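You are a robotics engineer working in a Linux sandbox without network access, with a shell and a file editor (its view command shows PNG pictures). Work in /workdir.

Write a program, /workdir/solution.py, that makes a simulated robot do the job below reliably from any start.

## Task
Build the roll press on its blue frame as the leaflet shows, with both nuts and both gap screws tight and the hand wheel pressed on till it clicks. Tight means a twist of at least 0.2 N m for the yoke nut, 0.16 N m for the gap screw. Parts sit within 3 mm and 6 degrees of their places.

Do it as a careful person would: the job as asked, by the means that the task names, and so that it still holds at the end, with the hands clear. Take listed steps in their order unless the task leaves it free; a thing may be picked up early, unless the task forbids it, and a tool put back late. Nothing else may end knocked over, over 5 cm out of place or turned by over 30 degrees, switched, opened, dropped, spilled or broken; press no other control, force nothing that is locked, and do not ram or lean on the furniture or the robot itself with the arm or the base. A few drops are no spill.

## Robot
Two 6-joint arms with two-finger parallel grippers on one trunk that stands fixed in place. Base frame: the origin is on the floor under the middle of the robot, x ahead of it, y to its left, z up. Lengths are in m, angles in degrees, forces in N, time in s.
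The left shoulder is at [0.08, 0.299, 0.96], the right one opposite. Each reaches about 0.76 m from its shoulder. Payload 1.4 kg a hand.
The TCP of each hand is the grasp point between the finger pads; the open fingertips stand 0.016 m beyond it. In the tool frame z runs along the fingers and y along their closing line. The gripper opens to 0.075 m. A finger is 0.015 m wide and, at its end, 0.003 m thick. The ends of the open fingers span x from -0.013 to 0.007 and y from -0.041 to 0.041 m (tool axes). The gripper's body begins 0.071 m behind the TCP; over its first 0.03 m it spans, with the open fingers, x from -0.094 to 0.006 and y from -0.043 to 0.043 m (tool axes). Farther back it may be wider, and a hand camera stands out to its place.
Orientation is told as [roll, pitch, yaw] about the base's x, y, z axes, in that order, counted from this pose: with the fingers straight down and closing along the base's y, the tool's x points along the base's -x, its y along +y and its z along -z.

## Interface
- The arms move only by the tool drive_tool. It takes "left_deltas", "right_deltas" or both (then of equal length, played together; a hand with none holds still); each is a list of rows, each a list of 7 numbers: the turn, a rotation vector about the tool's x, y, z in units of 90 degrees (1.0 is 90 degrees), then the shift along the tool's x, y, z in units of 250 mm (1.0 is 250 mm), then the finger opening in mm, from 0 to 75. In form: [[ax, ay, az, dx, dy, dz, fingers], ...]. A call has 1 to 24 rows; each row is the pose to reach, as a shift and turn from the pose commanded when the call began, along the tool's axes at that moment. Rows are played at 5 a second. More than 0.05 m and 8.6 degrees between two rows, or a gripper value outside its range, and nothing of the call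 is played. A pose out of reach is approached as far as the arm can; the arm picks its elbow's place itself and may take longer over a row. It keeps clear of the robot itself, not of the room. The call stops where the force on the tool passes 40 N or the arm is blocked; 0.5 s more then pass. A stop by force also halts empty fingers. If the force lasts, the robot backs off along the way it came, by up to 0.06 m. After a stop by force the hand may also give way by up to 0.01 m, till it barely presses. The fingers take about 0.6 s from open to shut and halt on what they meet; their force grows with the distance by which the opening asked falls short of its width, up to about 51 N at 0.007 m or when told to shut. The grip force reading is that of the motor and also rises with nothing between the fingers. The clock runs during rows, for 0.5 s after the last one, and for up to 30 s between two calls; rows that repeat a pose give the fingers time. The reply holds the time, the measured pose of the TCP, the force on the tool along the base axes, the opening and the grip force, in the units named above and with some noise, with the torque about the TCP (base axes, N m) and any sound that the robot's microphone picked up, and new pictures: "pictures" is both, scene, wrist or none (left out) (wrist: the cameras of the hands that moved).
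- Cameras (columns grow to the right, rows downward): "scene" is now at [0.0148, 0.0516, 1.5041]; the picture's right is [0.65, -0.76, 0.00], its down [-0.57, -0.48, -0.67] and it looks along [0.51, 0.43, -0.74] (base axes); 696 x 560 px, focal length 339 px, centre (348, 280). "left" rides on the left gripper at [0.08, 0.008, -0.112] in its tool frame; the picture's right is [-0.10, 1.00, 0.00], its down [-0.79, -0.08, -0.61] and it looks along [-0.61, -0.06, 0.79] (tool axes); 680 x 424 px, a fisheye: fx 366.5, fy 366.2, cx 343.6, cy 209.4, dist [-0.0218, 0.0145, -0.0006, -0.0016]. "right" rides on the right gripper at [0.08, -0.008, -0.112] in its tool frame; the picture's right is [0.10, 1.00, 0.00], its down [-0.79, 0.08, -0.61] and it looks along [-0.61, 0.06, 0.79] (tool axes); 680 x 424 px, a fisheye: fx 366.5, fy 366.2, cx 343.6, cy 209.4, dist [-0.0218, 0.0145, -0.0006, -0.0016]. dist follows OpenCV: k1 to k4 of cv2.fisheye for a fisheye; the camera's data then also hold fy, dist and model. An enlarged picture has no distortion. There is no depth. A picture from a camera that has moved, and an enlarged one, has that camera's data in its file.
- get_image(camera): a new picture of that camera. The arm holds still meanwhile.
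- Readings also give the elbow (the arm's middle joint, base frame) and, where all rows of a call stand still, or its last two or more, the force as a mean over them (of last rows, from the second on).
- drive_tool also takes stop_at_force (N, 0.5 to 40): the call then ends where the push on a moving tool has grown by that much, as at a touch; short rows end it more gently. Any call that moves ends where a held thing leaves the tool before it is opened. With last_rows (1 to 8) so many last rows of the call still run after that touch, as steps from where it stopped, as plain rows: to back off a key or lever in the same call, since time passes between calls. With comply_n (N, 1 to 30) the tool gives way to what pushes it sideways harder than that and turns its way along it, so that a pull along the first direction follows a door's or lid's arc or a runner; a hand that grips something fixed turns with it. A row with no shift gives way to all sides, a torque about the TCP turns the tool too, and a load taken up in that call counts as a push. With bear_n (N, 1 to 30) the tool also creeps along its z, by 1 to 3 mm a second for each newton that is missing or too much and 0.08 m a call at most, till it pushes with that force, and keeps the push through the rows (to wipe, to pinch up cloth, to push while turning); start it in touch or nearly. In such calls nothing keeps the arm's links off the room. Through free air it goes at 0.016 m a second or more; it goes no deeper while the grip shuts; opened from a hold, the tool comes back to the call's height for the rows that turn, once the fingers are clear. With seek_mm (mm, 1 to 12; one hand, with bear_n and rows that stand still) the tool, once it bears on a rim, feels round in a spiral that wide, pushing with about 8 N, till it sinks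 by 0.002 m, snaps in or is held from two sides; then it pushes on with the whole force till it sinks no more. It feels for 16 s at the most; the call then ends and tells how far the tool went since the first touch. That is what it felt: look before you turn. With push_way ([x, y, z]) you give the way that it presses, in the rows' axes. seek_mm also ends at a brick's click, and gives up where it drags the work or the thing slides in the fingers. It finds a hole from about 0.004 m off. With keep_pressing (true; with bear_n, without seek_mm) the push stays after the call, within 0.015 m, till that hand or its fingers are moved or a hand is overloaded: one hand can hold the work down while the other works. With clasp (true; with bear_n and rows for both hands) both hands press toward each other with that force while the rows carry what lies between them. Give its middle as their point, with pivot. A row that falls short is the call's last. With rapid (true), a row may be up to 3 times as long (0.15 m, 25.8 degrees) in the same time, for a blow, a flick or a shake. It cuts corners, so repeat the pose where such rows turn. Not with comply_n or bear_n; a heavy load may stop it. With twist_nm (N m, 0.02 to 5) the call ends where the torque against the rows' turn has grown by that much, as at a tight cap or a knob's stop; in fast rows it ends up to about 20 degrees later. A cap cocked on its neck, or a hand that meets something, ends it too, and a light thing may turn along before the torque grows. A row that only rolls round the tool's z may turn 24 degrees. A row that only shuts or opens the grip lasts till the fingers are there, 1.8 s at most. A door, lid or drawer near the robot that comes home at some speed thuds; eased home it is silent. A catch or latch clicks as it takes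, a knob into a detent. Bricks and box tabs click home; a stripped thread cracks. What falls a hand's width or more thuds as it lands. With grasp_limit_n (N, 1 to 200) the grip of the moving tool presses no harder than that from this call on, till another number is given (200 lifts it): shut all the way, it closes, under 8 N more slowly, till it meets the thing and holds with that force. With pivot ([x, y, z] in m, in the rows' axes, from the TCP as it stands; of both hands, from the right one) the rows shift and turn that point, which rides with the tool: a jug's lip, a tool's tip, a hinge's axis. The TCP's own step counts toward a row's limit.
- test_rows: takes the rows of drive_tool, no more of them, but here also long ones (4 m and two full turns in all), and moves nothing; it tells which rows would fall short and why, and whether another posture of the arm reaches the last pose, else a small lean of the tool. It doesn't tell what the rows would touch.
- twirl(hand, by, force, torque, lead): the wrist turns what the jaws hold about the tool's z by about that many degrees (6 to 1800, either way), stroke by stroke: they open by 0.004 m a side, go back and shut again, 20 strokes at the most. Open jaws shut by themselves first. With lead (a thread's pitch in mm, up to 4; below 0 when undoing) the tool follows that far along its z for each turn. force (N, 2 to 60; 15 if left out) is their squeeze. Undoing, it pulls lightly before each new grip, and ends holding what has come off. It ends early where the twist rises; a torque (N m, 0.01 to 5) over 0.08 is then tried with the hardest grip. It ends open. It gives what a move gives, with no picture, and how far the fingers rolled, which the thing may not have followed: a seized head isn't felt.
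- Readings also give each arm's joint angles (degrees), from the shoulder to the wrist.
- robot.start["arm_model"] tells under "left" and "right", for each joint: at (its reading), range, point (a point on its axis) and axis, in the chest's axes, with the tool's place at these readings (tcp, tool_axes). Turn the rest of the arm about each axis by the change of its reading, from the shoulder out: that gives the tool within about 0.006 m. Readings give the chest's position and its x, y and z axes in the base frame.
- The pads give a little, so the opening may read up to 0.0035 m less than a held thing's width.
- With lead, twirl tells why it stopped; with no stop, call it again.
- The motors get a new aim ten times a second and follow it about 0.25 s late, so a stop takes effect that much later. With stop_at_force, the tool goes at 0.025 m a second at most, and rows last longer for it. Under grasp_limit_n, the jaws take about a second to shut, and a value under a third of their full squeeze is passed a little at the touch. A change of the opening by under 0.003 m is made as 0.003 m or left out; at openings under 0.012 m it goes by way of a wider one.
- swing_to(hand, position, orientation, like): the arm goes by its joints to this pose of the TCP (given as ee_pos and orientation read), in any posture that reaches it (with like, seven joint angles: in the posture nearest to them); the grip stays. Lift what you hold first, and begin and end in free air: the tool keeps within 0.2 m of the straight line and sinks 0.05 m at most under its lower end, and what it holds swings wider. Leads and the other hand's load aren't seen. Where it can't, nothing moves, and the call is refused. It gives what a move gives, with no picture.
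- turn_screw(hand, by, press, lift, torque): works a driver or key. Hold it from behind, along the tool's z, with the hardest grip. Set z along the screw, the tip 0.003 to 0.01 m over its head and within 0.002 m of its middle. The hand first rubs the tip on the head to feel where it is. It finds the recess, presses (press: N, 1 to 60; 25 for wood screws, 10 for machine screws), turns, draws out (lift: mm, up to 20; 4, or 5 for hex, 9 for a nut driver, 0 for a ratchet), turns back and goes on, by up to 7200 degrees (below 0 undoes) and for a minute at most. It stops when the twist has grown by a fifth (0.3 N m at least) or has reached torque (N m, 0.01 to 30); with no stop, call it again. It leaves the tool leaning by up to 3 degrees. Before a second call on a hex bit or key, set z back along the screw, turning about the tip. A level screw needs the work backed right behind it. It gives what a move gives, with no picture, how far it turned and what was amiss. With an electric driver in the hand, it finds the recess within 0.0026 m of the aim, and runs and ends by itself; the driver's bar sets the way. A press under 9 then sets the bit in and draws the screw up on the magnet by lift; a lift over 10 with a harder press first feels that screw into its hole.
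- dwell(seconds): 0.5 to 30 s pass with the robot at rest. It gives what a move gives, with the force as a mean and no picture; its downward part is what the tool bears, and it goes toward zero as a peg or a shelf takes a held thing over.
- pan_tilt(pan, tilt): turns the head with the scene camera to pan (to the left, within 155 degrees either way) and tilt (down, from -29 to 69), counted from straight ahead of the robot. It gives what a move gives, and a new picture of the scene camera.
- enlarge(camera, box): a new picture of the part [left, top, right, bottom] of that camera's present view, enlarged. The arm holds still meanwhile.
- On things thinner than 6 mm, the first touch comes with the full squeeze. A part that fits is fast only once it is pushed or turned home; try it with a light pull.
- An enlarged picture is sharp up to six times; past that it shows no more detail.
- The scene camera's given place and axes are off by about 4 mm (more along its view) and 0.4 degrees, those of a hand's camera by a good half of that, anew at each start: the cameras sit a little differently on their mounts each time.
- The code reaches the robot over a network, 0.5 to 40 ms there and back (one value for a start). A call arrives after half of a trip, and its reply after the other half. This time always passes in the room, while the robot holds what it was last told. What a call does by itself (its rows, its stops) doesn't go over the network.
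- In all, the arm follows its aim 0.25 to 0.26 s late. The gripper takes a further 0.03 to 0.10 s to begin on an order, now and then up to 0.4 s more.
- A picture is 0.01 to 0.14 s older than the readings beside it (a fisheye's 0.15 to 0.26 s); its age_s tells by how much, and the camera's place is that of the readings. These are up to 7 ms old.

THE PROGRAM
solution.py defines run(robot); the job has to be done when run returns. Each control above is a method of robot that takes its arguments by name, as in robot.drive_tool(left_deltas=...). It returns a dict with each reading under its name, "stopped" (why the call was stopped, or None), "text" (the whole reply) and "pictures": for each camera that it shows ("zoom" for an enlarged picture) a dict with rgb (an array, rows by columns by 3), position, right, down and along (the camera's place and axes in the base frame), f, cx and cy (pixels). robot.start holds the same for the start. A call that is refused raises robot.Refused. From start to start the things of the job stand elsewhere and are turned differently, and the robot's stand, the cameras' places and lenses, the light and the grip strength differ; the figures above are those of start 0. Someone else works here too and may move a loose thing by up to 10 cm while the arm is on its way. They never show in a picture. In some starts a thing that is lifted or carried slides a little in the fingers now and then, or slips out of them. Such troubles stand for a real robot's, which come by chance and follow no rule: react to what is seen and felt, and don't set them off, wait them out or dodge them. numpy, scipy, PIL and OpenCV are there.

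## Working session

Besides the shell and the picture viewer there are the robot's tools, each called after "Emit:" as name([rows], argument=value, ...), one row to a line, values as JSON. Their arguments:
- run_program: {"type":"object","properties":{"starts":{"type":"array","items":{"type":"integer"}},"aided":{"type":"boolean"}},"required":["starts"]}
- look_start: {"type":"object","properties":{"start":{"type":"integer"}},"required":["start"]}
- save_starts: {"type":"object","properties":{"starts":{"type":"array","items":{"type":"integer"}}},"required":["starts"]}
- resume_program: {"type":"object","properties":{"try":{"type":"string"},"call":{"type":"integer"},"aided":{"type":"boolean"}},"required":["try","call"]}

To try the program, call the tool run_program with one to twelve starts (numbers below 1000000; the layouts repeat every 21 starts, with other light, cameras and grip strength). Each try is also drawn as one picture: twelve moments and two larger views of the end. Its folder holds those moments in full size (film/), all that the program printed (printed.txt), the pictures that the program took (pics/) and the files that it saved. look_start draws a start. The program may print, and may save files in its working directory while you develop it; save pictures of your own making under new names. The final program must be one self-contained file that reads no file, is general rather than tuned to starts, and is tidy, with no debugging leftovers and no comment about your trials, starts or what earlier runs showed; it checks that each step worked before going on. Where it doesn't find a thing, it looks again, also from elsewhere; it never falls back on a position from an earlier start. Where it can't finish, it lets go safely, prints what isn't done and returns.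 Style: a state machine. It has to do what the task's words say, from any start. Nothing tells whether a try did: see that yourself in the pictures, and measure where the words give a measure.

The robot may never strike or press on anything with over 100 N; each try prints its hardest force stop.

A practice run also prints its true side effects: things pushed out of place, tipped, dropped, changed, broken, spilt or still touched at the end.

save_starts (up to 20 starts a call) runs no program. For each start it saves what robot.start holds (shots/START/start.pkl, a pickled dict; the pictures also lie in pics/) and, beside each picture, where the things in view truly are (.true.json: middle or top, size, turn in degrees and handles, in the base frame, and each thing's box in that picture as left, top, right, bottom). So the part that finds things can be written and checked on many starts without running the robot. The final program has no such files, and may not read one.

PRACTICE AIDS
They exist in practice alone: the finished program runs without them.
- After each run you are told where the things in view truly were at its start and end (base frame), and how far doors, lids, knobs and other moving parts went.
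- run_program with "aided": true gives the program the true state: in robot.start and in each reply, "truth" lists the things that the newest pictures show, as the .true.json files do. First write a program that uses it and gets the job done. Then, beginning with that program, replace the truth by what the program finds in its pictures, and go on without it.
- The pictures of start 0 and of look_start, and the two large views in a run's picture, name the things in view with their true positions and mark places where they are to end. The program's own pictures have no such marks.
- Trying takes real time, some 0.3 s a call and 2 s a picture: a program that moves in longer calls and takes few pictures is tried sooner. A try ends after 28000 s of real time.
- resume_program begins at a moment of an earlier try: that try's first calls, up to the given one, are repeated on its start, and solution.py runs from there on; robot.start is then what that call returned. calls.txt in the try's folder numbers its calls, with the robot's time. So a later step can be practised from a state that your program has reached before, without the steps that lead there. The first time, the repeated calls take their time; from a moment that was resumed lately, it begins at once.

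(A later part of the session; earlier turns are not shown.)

Emit:
run_program(starts=[252,253,254,255,256,257,258,259,261,262,263,264])

```text
start 252: the program ran to its end; ended at 2023 s after 1118 calls; force stops 0; side effects: none; picture: runs/062_start252/film.png
truly, at the start (base frame, m): lower roll middle [0.137, 0.494, 0.771], turned 55.0 degrees; long-ended upper roll middle [0.187, 0.547, 0.771], turned 55.0 degrees; press yoke middle [0.266, 0.694, 0.746], turned -42.0 degrees; half bearing middle [0.208, 0.377, 0.749], turned -49.0 degrees; double bearing middle [0.351, 0.301, 0.757], turned -22.0 degrees; half bearing middle [0.447, 0.133, 0.749], turned -56.0 degrees; feed table middle [0.583, 0.36, 0.758], turned -46.0 degrees; half bearing middle [0.3, 0.329, 0.749], turned -24.0 degrees; double bearing middle [0.402, 0.234, 0.757], turned -37.0 degrees; half bearing middle [0.542, 0.102, 0.749], turned -40.0 degrees; feed table middle [0.695, 0.322, 0.758], turned -21.0 degrees; yoke nut middle [0.647, 0.243, 0.749], turned -61.0 degrees; gap screw middle [0.667, 0.175, 0.77], turned -52.0 degrees; yoke nut middle [0.518, 0.046, 0.749], turned -41.0 degrees; gap screw middle [0.704, 0.128, 0.77], turned -52.0 degrees; hand wheel middle [0.522, 0.236, 0.776], turned 79.0 degrees
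truly, at the end (base frame, m): lower roll middle [0.407, 0.427, 0.789], turned 45.0 degrees; long-ended upper roll middle [0.414, 0.421, 0.824], turned -135.0 degrees; press yoke middle [0.411, 0.424, 0.852], turned -45.0 degrees; half bearing middle [0.457, 0.377, 0.781], turned -45.0 degrees; double bearing middle [0.457, 0.378, 0.807], turned -45.0 degrees; half bearing middle [0.363, 0.471, 0.833], turned -45.0 degrees; feed table middle [0.443, 0.457, 0.794], turned -45.0 degrees; half bearing middle [0.363, 0.471, 0.781], turned -45.0 degrees; double bearing middle [0.363, 0.471, 0.807], turned -45.0 degrees; half bearing middle [0.457, 0.377, 0.833], turned -45.0 degrees; feed table middle [0.378, 0.392, 0.794], turned -45.0 degrees; yoke nut middle [0.475, 0.396, 0.867], turned -13.0 degrees; gap screw middle [0.364, 0.471, 0.87], turned 21.0 degrees; yoke nut middle [0.345, 0.453, 0.867], turned 48.0 degrees; gap screw middle [0.457, 0.377, 0.87], turned 35.0 degrees; hand wheel middle [0.481, 0.354, 0.824], turned 45.0 degrees
The roll press is built.

start 253: the program ran to its end; ended at 2283 s after 1120 calls; force stops 0; side effects: none; picture: runs/062_start253/film.png
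truly, at the start (base frame, m): lower roll middle [0.434, 0.224, 0.771], turned 15.0 degrees; long-ended upper roll middle [0.506, 0.233, 0.771], turned 15.0 degrees; press yoke middle [0.638, 0.264, 0.746], turned -101.0 degrees; half bearing middle [0.472, 0.091, 0.749], turned -104.0 degrees; double bearing middle [0.465, -0.071, 0.757], turned -78.0 degrees; half bearing middle [0.394, -0.081, 0.749], turned -93.0 degrees; feed table middle [0.732, -0.252, 0.758], turned -81.0 degrees; half bearing middle [0.475, 0.01, 0.749], turned -109.0 degrees; double bearing middle [0.397, -0.028, 0.757], turned -98.0 degrees; half bearing middle [0.456, -0.202, 0.749], turned -96.0 degrees; feed table middle [0.663, -0.248, 0.758], turned -111.0 degrees; yoke nut middle [0.391, -0.188, 0.749], turned -104.0 degrees; gap screw middle [0.565, -0.272, 0.77], turned -87.0 degrees; yoke nut middle [0.427, -0.329, 0.749], turned -60.0 degrees; gap screw middle [0.568, -0.332, 0.77], turned -87.0 degrees; hand wheel middle [0.54, -0.173, 0.776], turned -1.0 degrees
truly, at the end (base frame, m): lower roll middle [0.59, 0.016, 0.789], turned 180.0 degrees; long-ended upper roll middle [0.59, 0.005, 0.824], turned 0.0 degrees; press yoke middle [0.591, 0.01, 0.852], turned -90.0 degrees; half bearing middle [0.59, 0.076, 0.781], turned -90.0 degrees; feed table middle [0.544, 0.01, 0.794], turned -91.0 degrees; half bearing middle [0.59, -0.056, 0.781], turned -90.0 degrees; half bearing middle [0.59, -0.056, 0.833], turned -90.0 degrees; yoke nut middle [0.564, 0.076, 0.867], turned -68.0 degrees; gap screw middle [0.591, -0.056, 0.87], turned -41.0 degrees; yoke nut middle [0.616, -0.056, 0.867], turned -35.0 degrees; gap screw middle [0.591, 0.076, 0.87], turned -30.0 degrees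; hand wheel middle [0.59, -0.089, 0.824], turned 0.0 degrees
The roll press is built.

start 254: the program ran to its end; ended at 2007 s after 1126 calls; force stops 0; side effects: none; picture: runs/062_start254/film.png
truly, at the start (base frame, m): lower roll middle [0.416, 0.215, 0.771], turned 2.0 degrees; long-ended upper roll middle [0.488, 0.207, 0.771], turned 2.0 degrees; press yoke middle [0.597, 0.312, 0.746], turned -104.0 degrees; half bearing middle [0.447, 0.066, 0.749], turned -87.0 degrees; double bearing middle [0.404, -0.062, 0.757], turned -100.0 degrees; half bearing middle [0.412, -0.224, 0.749], turned -107.0 degrees; feed table middle [0.669, -0.172, 0.758], turned -92.0 degrees; half bearing middle [0.417, 0.0, 0.749], turned -82.0 degrees; double bearing middle [0.404, -0.149, 0.757], turned -76.0 degrees; half bearing middle [0.461, -0.328, 0.749], turned -84.0 degrees; feed table middle [0.684, -0.325, 0.758], turned -118.0 degrees; yoke nut middle [0.605, -0.152, 0.749], turned -124.0 degrees; gap screw middle [0.569, -0.326, 0.77], turned -93.0 degrees; yoke nut middle [0.395, -0.34, 0.749], turned -102.0 degrees; gap screw middle [0.567, -0.386, 0.77], turned -93.0 degrees; hand wheel middle [0.521, -0.205, 0.776], turned 25.0 degrees
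truly, at the end (base frame, m): lower roll middle [0.59, 0.015, 0.789], turned -180.0 degrees; long-ended upper roll middle [0.59, 0.003, 0.824], turned 0.0 degrees; press yoke middle [0.59, 0.01, 0.852], turned -90.0 degrees; half bearing middle [0.59, 0.076, 0.781], turned -90.0 degrees; feed table middle [0.669, -0.172, 0.758], turned -92.0 degrees; feed table middle [0.684, -0.325, 0.758], turned -118.0 degrees; yoke nut middle [0.616, -0.056, 0.867], turned -100.0 degrees; gap screw middle [0.744, 0.134, 0.751], turned -47.0 degrees; yoke nut middle [0.564, 0.076, 0.867], turned -62.0 degrees; gap screw middle [0.591, 0.076, 0.87], turned -32.0 degrees; hand wheel middle [0.521, -0.205, 0.776], turned 25.0 degrees
Stopped: no arm can bring the right gap screw to its place. Not done: right gap screw, rear feed table, front feed table, hand wheel.

start 255: the program ran to its end; ended at 2224 s after 1167 calls; force stops 1, the hardest at 40 N; side effects: none; picture: runs/062_start255/film.png
truly, at the start (base frame, m): lower roll middle [0.436, 0.344, 0.771], turned -9.0 degrees; long-ended upper roll middle [0.505, 0.322, 0.771], turned -9.0 degrees; press yoke middle [0.701, 0.244, 0.746], turned -97.0 degrees; half bearing middle [0.445, 0.138, 0.749], turned -90.0 degrees; double bearing middle [0.4, -0.058, 0.757], turned -110.0 degrees; half bearing middle [0.454, -0.197, 0.749], turned -65.0 degrees; feed table middle [0.653, -0.219, 0.758], turned -114.0 degrees; half bearing middle [0.43, 0.073, 0.749], turned -85.0 degrees; double bearing middle [0.407, -0.14, 0.757], turned -99.0 degrees; half bearing middle [0.449, -0.259, 0.749], turned -113.0 degrees; feed table middle [0.736, -0.34, 0.758], turned -52.0 degrees; yoke nut middle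 [0.56, -0.281, 0.749], turned -52.0 degrees; gap screw middle [0.568, -0.349, 0.77], turned -86.0 degrees; yoke nut middle [0.509, -0.273, 0.749], turned -79.0 degrees; gap screw middle [0.572, -0.408, 0.77], turned -86.0 degrees; hand wheel middle [0.564, -0.193, 0.776], turned 20.0 degrees
truly, at the end (base frame, m): lower roll middle [0.59, 0.015, 0.79], turned 180.0 degrees; long-ended upper roll middle [0.59, 0.003, 0.824], turned 0.0 degrees; press yoke middle [0.591, 0.01, 0.852], turned -90.0 degrees; half bearing middle [0.59, -0.056, 0.781], turned -90.0 degrees; double bearing middle [0.59, -0.056, 0.807], turned -90.0 degrees; half bearing middle [0.59, 0.076, 0.833], turned -90.0 degrees; feed table middle [0.636, 0.01, 0.794], turned -90.0 degrees; half bearing middle [0.59, 0.076, 0.781], turned -90.0 degrees; double bearing middle [0.59, 0.076, 0.807], turned -90.0 degrees; half bearing middle [0.59, -0.056, 0.833], turned -90.0 degrees; feed table middle [0.736, -0.347, 0.756], turned -15.0 degrees; yoke nut middle [0.616, -0.056, 0.867], turned -27.0 degrees; gap screw middle [0.591, 0.076, 0.87], turned -29.0 degrees; yoke nut middle [0.564, 0.076, 0.867], turned -38.0 degrees; gap screw middle [0.591, -0.056, 0.87], turned -49.0 degrees; hand wheel middle [0.564, -0.193, 0.776], turned 20.0 degrees
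Stopped: no arm can bring the front feed table to its place. Not done: front feed table, hand wheel.

start 256: the program ran to its end; ended at 825 s after 459 calls; force stops 0; side effects: none; picture: runs/062_start256/film.png
truly, at the start (base frame, m): lower roll middle [0.442, 0.271, 0.771], turned 8.0 degrees; long-ended upper roll middle [0.515, 0.271, 0.771], turned 9.0 degrees; press yoke middle [0.71, 0.173, 0.746], turned -81.0 degrees; half bearing middle [0.438, 0.14, 0.749], turned -71.0 degrees; double bearing middle [0.407, -0.031, 0.757], turned -72.0 degrees; half bearing middle [0.427, -0.216, 0.749], turned -125.0 degrees; feed table middle [0.712, -0.184, 0.758], turned -86.0 degrees; half bearing middle [0.481, 0.049, 0.749], turned -88.0 degrees; double bearing middle [0.423, -0.1, 0.757], turned -113.0 degrees; half bearing middle [0.431, -0.331, 0.749], turned -73.0 degrees; feed table middle [0.587, -0.198, 0.758], turned -81.0 degrees; yoke nut middle [0.446, -0.281, 0.749], turned -96.0 degrees; gap screw middle [0.586, -0.354, 0.77], turned -88.0 degrees; yoke nut middle [0.552, -0.272, 0.749], turned -112.0 degrees; gap screw middle [0.588, -0.414, 0.77], turned -88.0 degrees; hand wheel middle [0.5, -0.145, 0.776], turned 11.0 degrees
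truly, at the end (base frame, m): lower roll middle [0.442, 0.271, 0.771], turned 8.0 degrees; long-ended upper roll middle [0.515, 0.271, 0.771], turned 9.0 degrees; press yoke middle [0.71, 0.173, 0.746], turned -81.0 degrees; half bearing middle [0.59, -0.056, 0.781], turned -90.0 degrees; double bearing middle [0.407, -0.031, 0.757], turned -72.0 degrees; half bearing middle [0.59, -0.057, 0.799], turned 90.0 degrees; feed table middle [0.712, -0.184, 0.758], turned -86.0 degrees; half bearing middle [0.59, 0.076, 0.781], turned -89.0 degrees; double bearing middle [0.423, -0.1, 0.757], turned -113.0 degrees; half bearing middle [0.431, -0.331, 0.749], turned -73.0 degrees; feed table middle [0.587, -0.198, 0.758], turned -81.0 degrees; yoke nut middle [0.446, -0.281, 0.749], turned -96.0 degrees; gap screw middle [0.586, -0.354, 0.77], turned -88.0 degrees; yoke nut middle [0.552, -0.272, 0.749], turned -112.0 degrees; gap screw middle [0.588, -0.414, 0.77], turned -88.0 degrees; hand wheel middle [0.5, -0.145, 0.776], turned 11.0 degrees
Stopped: the right lower half bearing is not in its place. Not done: right lower half bearing, lower roll, left double bearing, right double bearing, upper roll, left upper half bearing, right upper half bearing, yoke, left yoke nut, right yoke nut, left gap screw, right gap screw, rear feed table, front feed table, hand wheel.

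start 257: the program ran to its end; ended at 3060 s after 1740 calls; force stops 0; side effects: none; picture: runs/062_start257/film.png
truly, at the start (base frame, m): lower roll middle [0.444, 0.35, 0.771], turned -2.0 degrees; long-ended upper roll middle [0.515, 0.337, 0.771], turned -2.0 degrees; press yoke middle [0.725, 0.171, 0.746], turned -96.0 degrees; half bearing middle [0.485, 0.173, 0.749], turned -51.0 degrees; double bearing middle [0.447, -0.078, 0.757], turned -98.0 degrees; half bearing middle [0.404, -0.224, 0.749], turned -103.0 degrees; feed table middle [0.734, -0.188, 0.758], turned -70.0 degrees; half bearing middle [0.45, 0.005, 0.749], turned -91.0 degrees; double bearing middle [0.432, -0.156, 0.757], turned -101.0 degrees; half bearing middle [0.433, -0.313, 0.749], turned -84.0 degrees; feed table middle [0.793, -0.285, 0.758], turned -83.0 degrees; yoke nut middle [0.472, -0.263, 0.749], turned -54.0 degrees; gap screw middle [0.593, -0.331, 0.77], turned -116.0 degrees; yoke nut middle [0.508, -0.309, 0.749], turned -100.0 degrees; gap screw middle [0.567, -0.385, 0.77], turned -116.0 degrees; hand wheel middle [0.533, -0.143, 0.776], turned -32.0 degrees
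truly, at the end (base frame, m): lower roll middle [0.59, 0.015, 0.79], turned -180.0 degrees; long-ended upper roll middle [0.59, 0.005, 0.824], turned 0.0 degrees; press yoke middle [0.59, 0.009, 0.852], turned -90.0 degrees; half bearing middle [0.59, -0.057, 0.781], turned -90.0 degrees; double bearing middle [0.59, 0.076, 0.807], turned -90.0 degrees; half bearing middle [0.59, 0.076, 0.833], turned -90.0 degrees; feed table middle [0.475, -0.063, 0.756], turned -89.0 degrees; half bearing middle [0.59, 0.076, 0.781], turned -90.0 degrees; double bearing middle [0.59, -0.057, 0.807], turned -90.0 degrees; half bearing middle [0.59, -0.057, 0.833], turned -90.0 degrees; feed table middle [0.793, -0.285, 0.758], turned -83.0 degrees; yoke nut middle [0.564, 0.076, 0.867], turned -18.0 degrees; gap screw middle [0.59, -0.057, 0.87], turned -71.0 degrees; yoke nut middle [0.616, -0.056, 0.867], turned -73.0 degrees; gap screw middle [0.59, 0.075, 0.87], turned -65.0 degrees; hand wheel middle [0.533, -0.143, 0.776], turned -32.0 degrees
Stopped: the fingers do not get round the feed table. Not done: rear feed table, front feed table, hand wheel.

start 258: the program ran to its end; ended at 2741 s after 1465 calls; force stops 2, the hardest at 40 N; side effects: none; picture: runs/062_start258/film.png
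truly, at the start (base frame, m): 
truly, at the end (base frame, m): lower roll middle [0.59, 0.014, 0.79], turned 180.0 degrees; long-ended upper roll middle [0.59, 0.005, 0.824], turned 0.0 degrees; press yoke middle [0.591, 0.01, 0.852], turned -90.0 degrees; half bearing middle [0.59, 0.076, 0.781], turned -90.0 degrees; double bearing middle [0.59, -0.056, 0.807], turned 90.0 degrees; half bearing middle [0.59, 0.076, 0.833], turned -90.0 degrees; feed table middle [0.636, 0.01, 0.794], turned -90.0 degrees; half bearing middle [0.59, -0.056, 0.781], turned -90.0 degrees; double bearing middle [0.59, 0.076, 0.807], turned -90.0 degrees; half bearing middle [0.59, -0.056, 0.833], turned -90.0 degrees; feed table middle [0.544, 0.01, 0.794], turned -91.0 degrees; yoke nut middle [0.564, 0.076, 0.867], turned -41.0 degrees; gap screw middle [0.591, -0.056, 0.87], turned 26.0 degrees; yoke nut middle [0.616, -0.056, 0.867], turned -71.0 degrees; gap screw middle [0.591, 0.076, 0.87], turned -32.0 degrees; hand wheel middle [0.59, -0.089, 0.824], turned 0.0 degrees
The roll press is built.

start 259: the program ran to its end; ended at 2291 s after 1162 calls; force stops 0; side effects: none; picture: runs/062_start259/film.png
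truly, at the start (base frame, m): lower roll middle [0.422, 0.292, 0.771], turned -8.0 degrees; long-ended upper roll middle [0.492, 0.272, 0.771], turned -8.0 degrees; press yoke middle [0.722, 0.279, 0.746], turned -92.0 degrees; half bearing middle [0.408, 0.083, 0.749], turned -96.0 degrees; double bearing middle [0.518, -0.133, 0.757], turned -103.0 degrees; half bearing middle [0.395, -0.198, 0.749], turned -93.0 degrees; feed table middle [0.682, -0.242, 0.758], turned -75.0 degrees; half bearing middle [0.433, 0.03, 0.749], turned -126.0 degrees; double bearing middle [0.428, -0.033, 0.757], turned -101.0 degrees; half bearing middle [0.449, -0.308, 0.749], turned -59.0 degrees; feed table middle [0.725, -0.357, 0.758], turned -117.0 degrees; yoke nut middle [0.47, -0.208, 0.749], turned -100.0 degrees; gap screw middle [0.582, -0.296, 0.77], turned -106.0 degrees; yoke nut middle [0.45, -0.367, 0.749], turned -94.0 degrees; gap screw middle [0.566, -0.354, 0.77], turned -106.0 degrees; hand wheel middle [0.559, -0.205, 0.776], turned 5.0 degrees
truly, at the end (base frame, m): lower roll middle [0.59, 0.014, 0.79], turned 180.0 degrees; long-ended upper roll middle [0.59, 0.005, 0.824], turned 0.0 degrees; press yoke middle [0.59, 0.009, 0.852], turned -90.0 degrees; half bearing middle [0.59, 0.076, 0.781], turned -90.0 degrees; double bearing middle [0.59, -0.056, 0.807], turned -90.0 degrees; half bearing middle [0.59, 0.076, 0.833], turned -90.0 degrees; feed table middle [0.636, 0.01, 0.794], turned -90.0 degrees; half bearing middle [0.59, -0.056, 0.781], turned -90.0 degrees; double bearing middle [0.59, 0.076, 0.807], turned -90.0 degrees; half bearing middle [0.59, -0.056, 0.833], turned -90.0 degrees; feed table middle [0.544, 0.01, 0.794], turned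 -90.0 degrees; yoke nut middle [0.564, 0.076, 0.867], turned -53.0 degrees; gap screw middle [0.59, 0.075, 0.87], turned -29.0 degrees; yoke nut middle [0.616, -0.056, 0.867], turned -72.0 degrees; gap screw middle [0.59, -0.057, 0.87], turned -132.0 degrees; hand wheel middle [0.59, -0.089, 0.824], turned 0.0 degrees
The roll press is built.

start 261: the program ran to its end; ended at 2424 s after 1250 calls; force stops 0; side effects: none; picture: runs/062_start261/film.png
truly, at the start (base frame, m): 
truly, at the end (base frame, m): lower roll middle [0.59, 0.015, 0.79], turned -180.0 degrees; long-ended upper roll middle [0.59, 0.005, 0.824], turned 0.0 degrees; press yoke middle [0.591, 0.009, 0.852], turned -90.0 degrees; half bearing middle [0.59, 0.076, 0.781], turned -90.0 degrees; double bearing middle [0.59, -0.057, 0.807], turned -90.0 degrees; half bearing middle [0.59, 0.076, 0.833], turned -90.0 degrees; feed table middle [0.636, 0.009, 0.794], turned -89.0 degrees; half bearing middle [0.59, -0.056, 0.781], turned -90.0 degrees; double bearing middle [0.59, 0.076, 0.807], turned -90.0 degrees; half bearing middle [0.59, -0.056, 0.833], turned -90.0 degrees; feed table middle [0.544, 0.01, 0.794], turned -90.0 degrees; yoke nut middle [0.616, -0.056, 0.867], turned -55.0 degrees; gap screw middle [0.591, -0.057, 0.87], turned -61.0 degrees; yoke nut middle [0.564, 0.076, 0.867], turned -29.0 degrees; gap screw middle [0.591, 0.075, 0.87], turned -29.0 degrees; hand wheel middle [0.59, -0.089, 0.824], turned 0.0 degrees
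The roll press is built.

start 262: the program ran to its end; ended at 2211 s after 1100 calls; force stops 0; side effects: none; picture: runs/062_start262/film.png
truly, at the start (base frame, m): lower roll middle [0.463, 0.248, 0.771], turned 3.0 degrees; long-ended upper roll middle [0.535, 0.242, 0.771], turned 3.0 degrees; press yoke middle [0.653, 0.27, 0.746], turned -69.0 degrees; half bearing middle [0.406, 0.123, 0.749], turned -79.0 degrees; double bearing middle [0.466, -0.076, 0.757], turned -62.0 degrees; half bearing middle [0.386, -0.083, 0.749], turned -91.0 degrees; feed table middle [0.661, -0.188, 0.758], turned -127.0 degrees; half bearing middle [0.399, 0.007, 0.749], turned -94.0 degrees; double bearing middle [0.398, -0.156, 0.757], turned -98.0 degrees; half bearing middle [0.432, -0.277, 0.749], turned -81.0 degrees; feed table middle [0.718, -0.36, 0.758], turned -96.0 degrees; yoke nut middle [0.447, -0.204, 0.749], turned -88.0 degrees; gap screw middle [0.586, -0.343, 0.77], turned -101.0 degrees; yoke nut middle [0.53, -0.26, 0.749], turned -118.0 degrees; gap screw middle [0.575, -0.402, 0.77], turned -101.0 degrees; hand wheel middle [0.525, -0.18, 0.776], turned 32.0 degrees
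truly, at the end (base frame, m): lower roll middle [0.59, 0.015, 0.789], turned 180.0 degrees; long-ended upper roll middle [0.59, 0.005, 0.824], turned 0.0 degrees; press yoke middle [0.59, 0.01, 0.852], turned -90.0 degrees; half bearing middle [0.59, -0.056, 0.781], turned -90.0 degrees; double bearing middle [0.59, -0.056, 0.807], turned -90.0 degrees; half bearing middle [0.59, 0.076, 0.833], turned -90.0 degrees; feed table middle [0.544, 0.01, 0.794], turned -90.0 degrees; half bearing middle [0.59, 0.076, 0.781], turned -90.0 degrees; double bearing middle [0.59, 0.076, 0.807], turned -90.0 degrees; half bearing middle [0.59, -0.056, 0.833], turned -90.0 degrees; feed table middle [0.636, 0.01, 0.794], turned -91.0 degrees; yoke nut middle [0.616, -0.056, 0.867], turned -62.0 degrees; gap screw middle [0.59, 0.076, 0.87], turned -94.0 degrees; yoke nut middle [0.564, 0.076, 0.867], turned -79.0 degrees; gap screw middle [0.59, -0.056, 0.87], turned -41.0 degrees; hand wheel middle [0.59, -0.089, 0.824], turned 0.0 degrees
The roll press is built.

start 263: the program ran to its end; ended at 2310 s after 1108 calls; force stops 0; side effects: none; picture: runs/062_start263/film.png
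truly, at the start (base frame, m): 
truly, at the end (base frame, m): lower roll middle [0.59, 0.015, 0.79], turned 180.0 degrees; long-ended upper roll middle [0.59, 0.005, 0.824], turned 0.0 degrees; press yoke middle [0.59, 0.009, 0.852], turned -90.0 degrees; half bearing middle [0.59, 0.076, 0.781], turned -90.0 degrees; double bearing middle [0.59, 0.076, 0.807], turned -90.0 degrees; half bearing middle [0.59, 0.076, 0.833], turned -90.0 degrees; feed table middle [0.636, 0.01, 0.794], turned -90.0 degrees; half bearing middle [0.59, -0.057, 0.781], turned -90.0 degrees; double bearing middle [0.59, -0.056, 0.807], turned -90.0 degrees; half bearing middle [0.59, -0.056, 0.833], turned -90.0 degrees; feed table middle [0.544, 0.01, 0.794], turned -90.0 degrees; yoke nut middle [0.564, 0.076, 0.867], turned -42.0 degrees; gap screw middle [0.59, -0.057, 0.87], turned -13.0 degrees; yoke nut middle [0.616, -0.056, 0.867], turned -59.0 degrees; gap screw middle [0.59, 0.075, 0.87], turned -13.0 degrees; hand wheel middle [0.59, -0.089, 0.824], turned 0.0 degrees
The roll press is built.

start 264: the program ran to its end; ended at 2372 s after 1119 calls; force stops 0; side effects: none; picture: runs/062_start264/film.png
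truly, at the start (base frame, m): 
truly, at the end (base frame, m): lower roll middle [0.59, 0.015, 0.789], turned 180.0 degrees; long-ended upper roll middle [0.59, 0.005, 0.824], turned 0.0 degrees; press yoke middle [0.59, 0.01, 0.852], turned -90.0 degrees; half bearing middle [0.59, 0.075, 0.781], turned -90.0 degrees; double bearing middle [0.59, 0.076, 0.807], turned -90.0 degrees; half bearing middle [0.59, 0.076, 0.833], turned -90.0 degrees; feed table middle [0.636, 0.01, 0.794], turned -90.0 degrees; half bearing middle [0.59, -0.056, 0.781], turned -90.0 degrees; double bearing middle [0.59, -0.056, 0.807], turned -90.0 degrees; half bearing middle [0.59, -0.056, 0.833], turned -90.0 degrees; feed table middle [0.544, 0.01, 0.794], turned -89.0 degrees; yoke nut middle [0.616, -0.056, 0.867], turned -18.0 degrees; gap screw middle [0.591, -0.056, 0.87], turned -42.0 degrees; yoke nut middle [0.564, 0.076, 0.867], turned -48.0 degrees; gap screw middle [0.59, 0.076, 0.87], turned -32.0 degrees; hand wheel middle [0.59, -0.089, 0.824], turned 0.0 degrees
The roll press is built.
```

```bash
cd /workdir; for s in 252 253 254 255 256 257 258 259 261 262 263 264; do echo "--- $s"; grep -n "TROUBLE" runs/062_start$s/notes.txt | cut -c1-140 | head -14; done
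```

```text
--- 252
705:[1066 1946s] TROUBLE the hand wheel is not seen in the fingers
--- 253
359:[563 998s] TROUBLE the left yoke nut is not tight
--- 254
30:[68 113s] TROUBLE a part slipped out of the fingers
130:[222 330s] TROUBLE a part slipped out of the fingers
507:[869 1529s] TROUBLE the fingers lose the left gap screw
628:[1067 1978s] TROUBLE no arm can bring the right gap screw to its place
633:[1078 1988s] TROUBLE no arm can bring the right gap screw to its place
638:[1086 1988s] TROUBLE no arm can bring the right gap screw to its place
643:[1094 1988s] TROUBLE no arm can bring the right gap screw to its place
648:[1102 1988s] TROUBLE no arm can bring the right gap screw to its place
653:[1110 1988s] TROUBLE no arm can bring the right gap screw to its place
658:[1118 1988s] TROUBLE no arm can bring the right gap screw to its place
663:[1126 1988s] TROUBLE no arm can bring the right gap screw to its place
--- 255
28:[66 108s] TROUBLE a part slipped out of the fingers
688:[1108 2203s] TROUBLE the feed table is not where it was seen
693:[1119 2212s] TROUBLE no arm can bring the front feed table to its place
698:[1127 2212s] TROUBLE no arm can bring the front feed table to its place
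703:[1135 2212s] TROUBLE no arm can bring the front feed table to its place
708:[1143 2212s] TROUBLE no arm can bring the front feed table to its place
713:[1151 2212s] TROUBLE no arm can bring the front feed table to its place
718:[1159 2212s] TROUBLE no arm can bring the front feed table to its place
723:[1167 2212s] TROUBLE no arm can bring the front feed table to its place
--- 256
47:[90 152s] TROUBLE the half bearing is not where it was seen
--- 257
382:[777 1028s] TROUBLE the half bearing is not where it was seen
864:[1533 2786s] TROUBLE a part slipped out of the fingers
876:[1568 2831s] TROUBLE the fingers do not get round the feed table
887:[1588 2858s] TROUBLE the feed table is not where it was seen
899:[1623 2903s] TROUBLE the fingers do not get round the feed table
911:[1666 2958s] TROUBLE the fingers do not get round the feed table
924:[1703 3006s] TROUBLE the fingers do not get round the feed table
937:[1737 3051s] TROUBLE the fingers do not get round the feed table
--- 258
148:[259 396s] TROUBLE a part slipped out of the fingers
593:[994 1899s] TROUBLE the right gap screw has slid in the fingers
605:[1014 1929s] TROUBLE the gap screw is not where it was seen
614:[1030 1948s] TROUBLE the gap screw is not where it was seen
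637:[1073 2022s] TROUBLE the gap screw is not where it was seen
--- 259
201:[339 483s] TROUBLE the half bearing is not where it was seen
--- 261
347:[504 912s] TROUBLE the yoke nut is not where it was seen
--- 262
262:[422 612s] TROUBLE the fingers do not get round the yoke nut
--- 263
664:[1012 2177s] TROUBLE the feed table is not where it was seen
--- 264
130:[215 343s] TROUBLE the double bearing is not where it was seen
```

```bash
cd /workdir; grep -v "^ *$" runs/062_start256/notes.txt | sed -n 1,150p | cut -c1-210
```

```text
[0 0s] == begin left lower half bearing
[4 4s] leaflet 0.358
[4 4s] fingers left 0.92 [ 5.1   0.3  -3.57  0.08  0.04 -0.04]
[4 4s] fingers right 0.96 [ 0.4   0.56  0.1  -0.02 -0.02 -0.06]
[4 4s] frame [0.59 0.01 0.74] 0.089
[4 4s] == survey left lower half bearing
[14 4s] stock 16 of 16 [0.62 0.  ] [('yoke n', [-145, -291], 0.94), ('yoke n', [-38, -282], 0.9), ('half b', [-110, 40], 0.89), ('half b', [-153, 130], 0.88), ('half b', [-163, -226], 0.81, [-0.0, 0.0, -1.0]), 
[14 4s] == calibrate left lower half bearing
[19 27s]   locate 0.72 [ -5.59  15.3  -12.69   2.44   3.16  -1.4 ] chi 1.7
[23 33s]   locate 0.67 [ 1.17 -2.37  1.26 -0.11 -0.19 -0.08] chi 1.4
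[27 40s]   locate 0.73 [-0.84 -2.07  1.31 -0.04 -0.11 -0.32] chi 1.6
[31 46s]   locate 0.77 [-0.12  0.54  0.5  -0.02 -0.01  0.05] chi 0.1
[39 64s]   locate 0.76 [2.54 4.07 2.99 1.31 0.59 0.33] chi 0.9
[43 70s]   locate 0.82 [-1.45  3.2   0.23  0.02 -0.01  0.13] chi 1.5
[47 77s]   locate 0.75 [ 0.51  1.49  1.41  0.07 -0.07  0.03] chi 1.2
[47 77s] calibrated [('left', array([-23.83,   1.25,  -0.34]), array([-0.11,  0.6 , -1.01, -3.34, -0.46,  1.53])), ('right', array([-6.43,  2.32, -1.53]), array([ 0.16,  0.47, -0.53,  0.24,  1.42,  0.27]))]
[47 77s] == choose left lower half bearing
[47 77s] plan left lower half bearing left  (1.8, [('l', 74)], 1) [ 0.57  0.02 -0.82] [ 0.57  0.   -0.82] 22.5
[47 77s] == pick left lower half bearing
[55 96s]   locate 0.84 [ 1.   -0.02 -1.15 -0.1   0.07 -0.2 ] chi 0.7
[55 96s] part half bearing 0.84 [ 0.72  0.01 -0.08 -0.08  0.04 -0.21]
[59 101s]   locate 0.85 [-1.51 -1.47 -0.14 -0.    0.15 -0.24] chi 0.5
[59 101s] part half bearing 0.85 [-1.14 -1.05 -0.01 -0.    0.11 -0.21]
[60 102s]   settled 1 0.71 [-0.34 -0.11  0.85  0.6  -0.43  0.04]
[61 103s] width 24.7 25.0
[62 106s] == carry left lower half bearing
[65 110s]   locate 0.72 [-0.65 -2.98  1.2  -0.04 -0.08 -0.35] chi 2.9
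[66 110s] held 0.92 98 [-0.17  0.17 -0.14  0.3   0.46 -0.16]
[67 112s]   settled 1 0.92 [ 0.73 -0.3   1.63  0.48 -1.26  0.53]
[67 112s] == insert left lower half bearing
[70 115s]   locate 0.71 [0.79 1.96 0.33 0.02 0.01 0.1 ] chi 2.1
[74 120s]   settled 4 0.86 [-0.66  0.45 -1.52 -0.15  0.13  0.45]
[76 121s]   locate 0.72 [-0.09 -0.19  0.09 -0.01 -0.01 -0.02] chi 0.2
[77 123s] dive [ 0.07  0.24 68.79  0.66  0.81 -0.44] 5.611 [-0.8 -0.3 -1.2]
[77 123s] == lower left lower half bearing
[78 126s] lowered [-0.22 -0.06 20.13 -0.02  0.12  0.13] 22.5 [-0.6  0.8 -1.1]
[78 126s] == release left lower half bearing
[80 130s] == inspect left lower half bearing
[82 130s]   locate 0.77 [ 0.07 -0.34  0.86 -0.04 -0.04 -0.04] chi 0.7
[82 130s] check left lower half bearing 0.46 32 [-0.   -0.13 -0.07  0.2   0.01  0.29] 0.45 0.43
[82 130s] == complete left lower half bearing
[82 130s] == choose right lower half bearing
[82 130s] plan right lower half bearing right (1.3, [('r', 74)], 1) [ 0.54  0.19 -0.82] [ 0.57  0.   -0.82] 11.25
[82 130s] == pick right lower half bearing
[90 152s] part half bearing 0.0 [0. 0. 0. 0. 0. 0.]
[90 152s]   other None
[90 152s] TROUBLE the half bearing is not where it was seen
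[90 152s] == recover right lower half bearing
[90 152s] == survey right lower half bearing
[103 162s] stock 15 of 15 [0.61 0.  ] [('half b', [-204, 55], 0.8)]
[103 162s] == choose right lower half bearing
[103 162s] plan right lower half bearing right (3.3, [('l', 38)], 3) [ 0.66  0.48 -0.57] [ 0.82  0.   -0.57] 3.75
[103 162s] == pick right lower half bearing
[108 184s]   locate 0.87 [ 0.66  1.33 -1.11  0.04  0.17  0.73] chi 0.9
[108 184s] part half bearing 0.87 [ 0.5   1.09 -0.04  0.01  0.08  0.68]
[112 188s]   locate 0.81 [-1.12 -0.09 -0.49 -0.02 -0.03  1.05] chi 0.7
[112 188s] part half bearing 0.81 [-0.85  0.05 -0.06 -0.02 -0.02  1.06]
[113 190s]   settled 1 0.87 [ 0.48 -0.71  0.6   0.61 -0.07  0.83]
[114 191s] width 24.7 25.0
[115 193s] == carry right lower half bearing
[118 198s]   locate 0.74 [-1.18 -4.76  1.45 -0.13 -0.08 -0.14] chi 6.2
[119 198s] held 0.8 73 [-0.91  0.02  0.41  0.31 -0.04 -0.03]
[120 200s]   settled 1 0.91 [-0.29 -0.92  2.21  0.63 -0.38  0.89]
[120 200s] == insert right lower half bearing
[123 203s]   locate 0.79 [ 0.79  1.89  0.17 -0.   -0.05  0.18] chi 2.0
[124 204s]   settled 1 0.29 [-0.06  0.06  0.36 -0.15  0.28 -0.15]
[126 205s]   locate 0.74 [-0.03 -0.06 -0.07 -0.01 -0.01  0.  ] chi 0.1
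[127 207s] dive [ 0.23  0.05 72.05  0.46  0.05  0.2 ] 2.351 [ 1.1  0.1 -1. ]
[128 208s] dive [ 0.27  0.11 71.22  0.5   0.06  0.21] 3.178 [ 0.8 -0.2 -2.4]
[129 209s] dive [-0.12 -0.08 61.21  0.71  0.44  0.1 ] 13.187 [ 3.2 -2.5 -3.1]
[129 209s] == lower right lower half bearing
[130 213s] lowered [-0.14 -0.71  3.43 -0.01  0.13 -0.08] 3.75 [-0.6  0.9 -1.7]
[130 213s] == release right lower half bearing
[132 217s] == inspect right lower half bearing
[134 218s]   locate 0.74 [-0.2  -1.26  0.44 -0.08  0.02 -0.06] chi 1.0
[134 218s] check right lower half bearing 0.27 2 [-0.01 -0.01 -0.08  0.    0.   -0.  ] 0.17 0.06
[138 229s] check right lower half bearing 0.32 24 [-0.01 -0.4   0.22  0.22  0.03 -0.26] 0.34 0.33
[143 240s]   locate 0.79 [ 0.18  0.55 -0.42 -0.01  0.12  0.05] chi 0.3
[143 240s] check right lower half bearing 0.09 5 [-0.01 -0.12  0.13  0.12  0.04  0.08] 0.3 0.27
[143 240s] == survey right lower half bearing
[156 251s] stock 14 of 15 [0.6 0. ] []
[156 251s] == choose right lower half bearing
[156 251s] == search right lower half bearing
[161 276s] stock 14 of 15 [1. 0.] []
[168 306s] stock 14 of 15 [1. 0.] []
[174 346s] stock 14 of 15 [1. 0.] []
[178 358s] stock 14 of 15 [1. 0.] []
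[185 371s] stock 14 of 15 [1. 0.] []
[189 385s] stock 14 of 15 [1. 0.] []
[189 385s] == choose right lower half bearing
[189 385s] plan right lower half bearing spare (11.6, [('l', 323), ('l', 80)], 26) [ 0.63 -0.43 -0.64] [ 0.45  0.45 -0.77] 0.0
[189 385s] == pick right lower half bearing
[197 409s]   locate 0.95 [ 2.41 -0.1  -0.3  -0.02  0.05  0.66] chi 0.6
[197 409s] part half bearing 0.95 [ 1.78  0.09  0.   -0.03  0.04  0.68]
[201 413s]   locate 0.77 [-2.48  2.71 -0.66 -0.01 -0.02 -0.59] chi 1.8
[201 413s] part half bearing 0.77 [-1.82  1.73 -0.11 -0.   -0.02 -0.65]
[202 414s]   settled 1 0.81 [-1.1  -0.28  0.1  -0.44  0.29 -0.07]
[203 415s] width 24.7 25.0
[204 418s] == carry right lower half bearing
[206 425s] == lay_down right lower half bearing
[208 426s] held 0.64 48 [ 0.69 -0.29  0.15 -0.3  -0.11  0.01]
[210 429s]   settled 1 0.45 [-0.49  0.69 -0.64  0.26  0.14 -0.05]
[213 434s] == choose right lower half bearing
[213 434s] plan right lower half bearing right (4.8, [('l', 80)], 12) [-0.3  -0.3  -0.91] [ 0.91  0.   -0.42] 30.0
[213 434s] == pick right lower half bearing
[218 445s]   locate 0.46 [-0.03 -1.07 -1.41  0.34 -0.01 -0.01] chi 0.3
[218 445s] part half bearing 0.46 [ 0.01 -0.89 -1.05  0.35 -0.01 -0.  ]
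[218 445s]   other None
[221 448s]   locate 0.46 [-0.07 -0.88 -0.06  0.21 -0.01 -0.  ] chi 0.1
[221 448s] part half bearing 0.46 [-0.03 -0.72 -0.06  0.21 -0.01  0.  ]
[221 448s]   other None
[222 450s]   settled 1 1.0 [-1.09  0.8  -0.6   0.13  0.18  0.2 ]
[223 451s] width 24.7 25.0
[224 453s] == carry right lower half bearing
[228 461s]   locate 0.66 [-0.02  0.39 -0.18  0.02 -0.01  0.04] chi 0.1
[229 461s] held 0.56 34 [-0.74 -0.11 -0.07  0.01  0.    0.01]
[231 463s]   settled 2 0.72 [ 0.5  -0.73  2.97 -0.34 -0.07 -0.18]
[231 463s] == insert right lower half bearing
[234 466s]   locate 0.72 [-0.2   0.12  1.14  0.   -0.08  0.07] chi 3.5
[235 468s]   settled 1 0.49 [-0.06  0.36 -1.23  0.23  0.19  0.02]
[237 469s]   locate 0.63 [-0.18 -0.32  0.06 -0.02 -0.01  0.  ] chi 0.9
[238 470s] dive [ 0.28 -0.14 78.94 -0.11 -0.05  0.03] -5.324 [ 1.  -0.9 -0.1]
[239 471s] dive [-1.3   0.56 64.87  0.53  0.8  -0.13] 9.53 [ 2.3 -0.4 -2.5]
[239 471s] == lower right lower half bearing
[240 474s] lowered [-0.49  0.72 27.71  0.1   0.19  0.12] 30.0 [-1.1 -0.4 -0.7]
[240 474s] == release right lower half bearing
[242 478s] == inspect right lower half bearing
[244 479s]   locate 0.56 [-0.06  0.25  0.4   0.01  0.01  0.02] chi 0.2
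[244 479s] check right lower half bearing 0.61 10 [ 0.01 -0.02 18.21  0.05 -0.02  0.01] 0.0 0.49
[248 490s] check right lower half bearing 0.38 39 [ 0.05 -0.16 27.49  0.12  0.09 -0.17] 0.07 0.35
[253 501s]   locate 0.76 [ 0.09  0.72 -0.38  0.01  0.12  0.08] chi 0.4
[253 501s] check right lower half bearing 0.22 18 [ 0.    0.03 17.96 -0.06  0.17  0.04] 0.11 0.32
[253 501s] == choose right lower half bearing
[253 501s] plan right lower half bearing right (3.8, [('l', 38)], 6) [ 0.82  0.   -0.57] [ 0.82  0.   -0.57] 0.0
[253 501s] == pick right lower half bearing
[257 509s]   locate 0.58 [ 0.87  0.67  0.63 -0.01 -0.    0.78] chi 0.4
[257 509s] part half bearing 0.58 [ 0.65  0.48  0.08 -0.02 -0.    0.77]
[257 509s]   other None
[260 512s]   locate 0.8 [ 0.38 -0.02  0.03  0.   -0.01 -0.05] chi 0.0
[260 512s] part half bearing 0.8 [ 0.34 -0.03  0.    0.   -0.01 -0.05]
[260 512s]   settled 0 0.49 [-0.27 -0.51  0.4  -0.04  0.26 -0.  ]
[261 513s] width 24.7 25.0
[262 516s] == carry right lower half bearing
[265 518s]   locate 0.61 [-0.05  0.61  0.22 -0.01  0.02  0.13] chi 0.3
[266 518s] held 0.93 85 [-0.31  0.06  0.21 -0.2  -0.48 -0.06]
[268 521s]   settled 2 0.8 [-0.37  0.54 -4.24  0.43  0.71 -0.04]
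[268 521s] == insert right lower half bearing
[271 524s]   locate 0.76 [-0.35 -1.27  0.2  -0.05 -0.09 -0.04] chi 2.7
[272 526s]   settled 1 0.54 [-0.04 -0.21 -0.89  0.38  0.02  0.04]
[274 527s]   locate 0.75 [-0.01 -0.05 -0.08 -0.01 -0.03  0.03] chi 0.1
```

```bash
cd /workdir; ls runs/062_start256/ | grep "^k01[34]"; cat w/k.py; python3 w/k.py 3 1 062_start256:134,138,143; grep -h "check .* lower half" runs/06[12]_*/notes.txt | awk '{print $4,$8,$9,$(NF-1),$NF}' | tr '\n' ';' | cut -c1-2500
```

```text
k0134_frame.pkl
k0134_halfbearing.pkl
k0138_halfbearing.pkl
k0143_frame.pkl
k0143_halfbearing.pkl
"""k.py cols scale RUN:n,n ...  -> draws kept fits (prior in red, fit in green)"""
exec(open('/workdir/w/dev.py').read())
cols,scale=int(sys.argv[1]),float(sys.argv[2]); ims=[]; names=[]
for a in sys.argv[3:]:
    run,ns=a.split(':')
    for n in ns.split(','):
        for f in sorted(glob.glob(f'/workdir/runs/{run}/k{int(n):04d}_*.pkl')):
            shape,T,info,v,bl,search,fit=loadkept(f)
            im=(255*(v.rgb/255)**.8).astype(np.uint8)[:,:,::-1].copy()
            for P,col in ((T,(0,0,255)),(fit.T,(0,255,0))):
                for q in seen_edges(shape,P,v,bl)[1]: cv2.circle(im,(int(q[0]*16),int(q[1]*16)),14,col,-1,cv2.LINE_AA,4)
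            im=cv2.resize(im[::-1,::-1] if v.told[2,3]<1.4 else im,None,fx=scale*600/im.shape[0],fy=scale*600/im.shape[0],interpolation=cv2.INTER_AREA)
            cv2.putText(im,f"{run[-3:]} {os.path.basename(f)[1:-4]} {fit.share:.2f}",(3,14),0,.5,(0,255,255),1); ims.append(im)
h=max(i.shape[0] for i in ims); w=max(i.shape[1] for i in ims)
ims=[cv2.copyMakeBorder(i,0,h-i.shape[0],0,w-i.shape[1],0) for i in ims]; ims+=[ims[0]*0]*(-len(ims)%cols)
cv2.imwrite('/workdir/w/m1.png',np.vstack([np.hstack(ims[i:i+cols]) for i in range(0,len(ims),cols)]))
left 0.44 34 0.43 0.44;right 0.73 13 0.6 0.4;left 0.63 35 0.59 0.46;right 0.55 39 0.53 0.49;left 0.39 29 0.39 0.36;right 0.62 36 0.59 0.47;left 0.7 39 0.66 0.52;right 0.53 44 0.52 0.56;left 0.46 34 0.45 0.45;right 0.52 39 0.5 0.5;left 0.44 33 0.43 0.44;right 0.59 40 0.58 0.54;left 0.49 37 0.48 0.45;right 0.69 11 0.53 0.34;left 0.6 35 0.57 0.44;right 0.74 35 0.69 0.57;left 0.61 38 0.56 0.49;right 0.54 41 0.52 0.53;left 0.63 37 0.59 0.47;right 0.47 35 0.45 0.46;left 0.6 36 0.58 0.47;right 0.82 26 0.72 0.52;left 0.47 35 0.44 0.44;right 0.7 36 0.66 0.61;left 0.54 49 0.52 0.53;right 0.55 36 0.53 0.53;left 0.68 36 0.65 0.54;right 0.59 38 0.57 0.56;left 0.76 17 0.63 0.41;right 0.59 38 0.56 0.56;left 0.7 12 0.55 0.39;right 0.59 40 0.57 0.56;left 0.46 32 0.45 0.43;right 0.27 2 0.17 0.06;right 0.32 24 0.34 0.33;right 0.09 5 0.3 0.27;right 0.61 10 0.0 0.49;right 0.38 39 0.07 0.35;right 0.22 18 0.11 0.32;right 0.72 21 0.13 0.64;right 0.37 32 0.15 0.39;right 0.21 18 0.1 0.32;right 0.66 13 0.0 0.53;right 0.36 32 0.1 0.34;right 0.22 14 0.1 0.33;right 0.76 28 0.37 0.68;right 0.36 36 0.13 0.38;right 0.22 19 0.1 0.32;right 0.64 16 0.0 0.55;right 0.37 32 0.14 0.39;right 0.18 16 0.1 0.3;right 0.58 9 0.0 0.45;right 0.31 25 0.12 0.33;right 0.19 12 0.12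 0.3;left 0.54 37 0.53 0.48;right 0.47 37 0.45 0.44;left 0.6 36 0.55 0.53;right 0.57 35 0.55 0.46;left 0.46 35 0.45 0.44;right 0.68 39 0.64 0.58;left 0.47 35 0.46 0.47;right 0.68 10 0.54 0.32;left 0.59 35 0.57 0.54;right 0.57 37 0.55 0.55;left 0.49 43 0.49 0.56;right 0.56 36 0.55 0.56;left 0.49 36 0.47 0.46;right 0.7 53 0.56 0.65;right 0.3 23 0.33 0.36;right 0.7 72 0.71 0.12;
```

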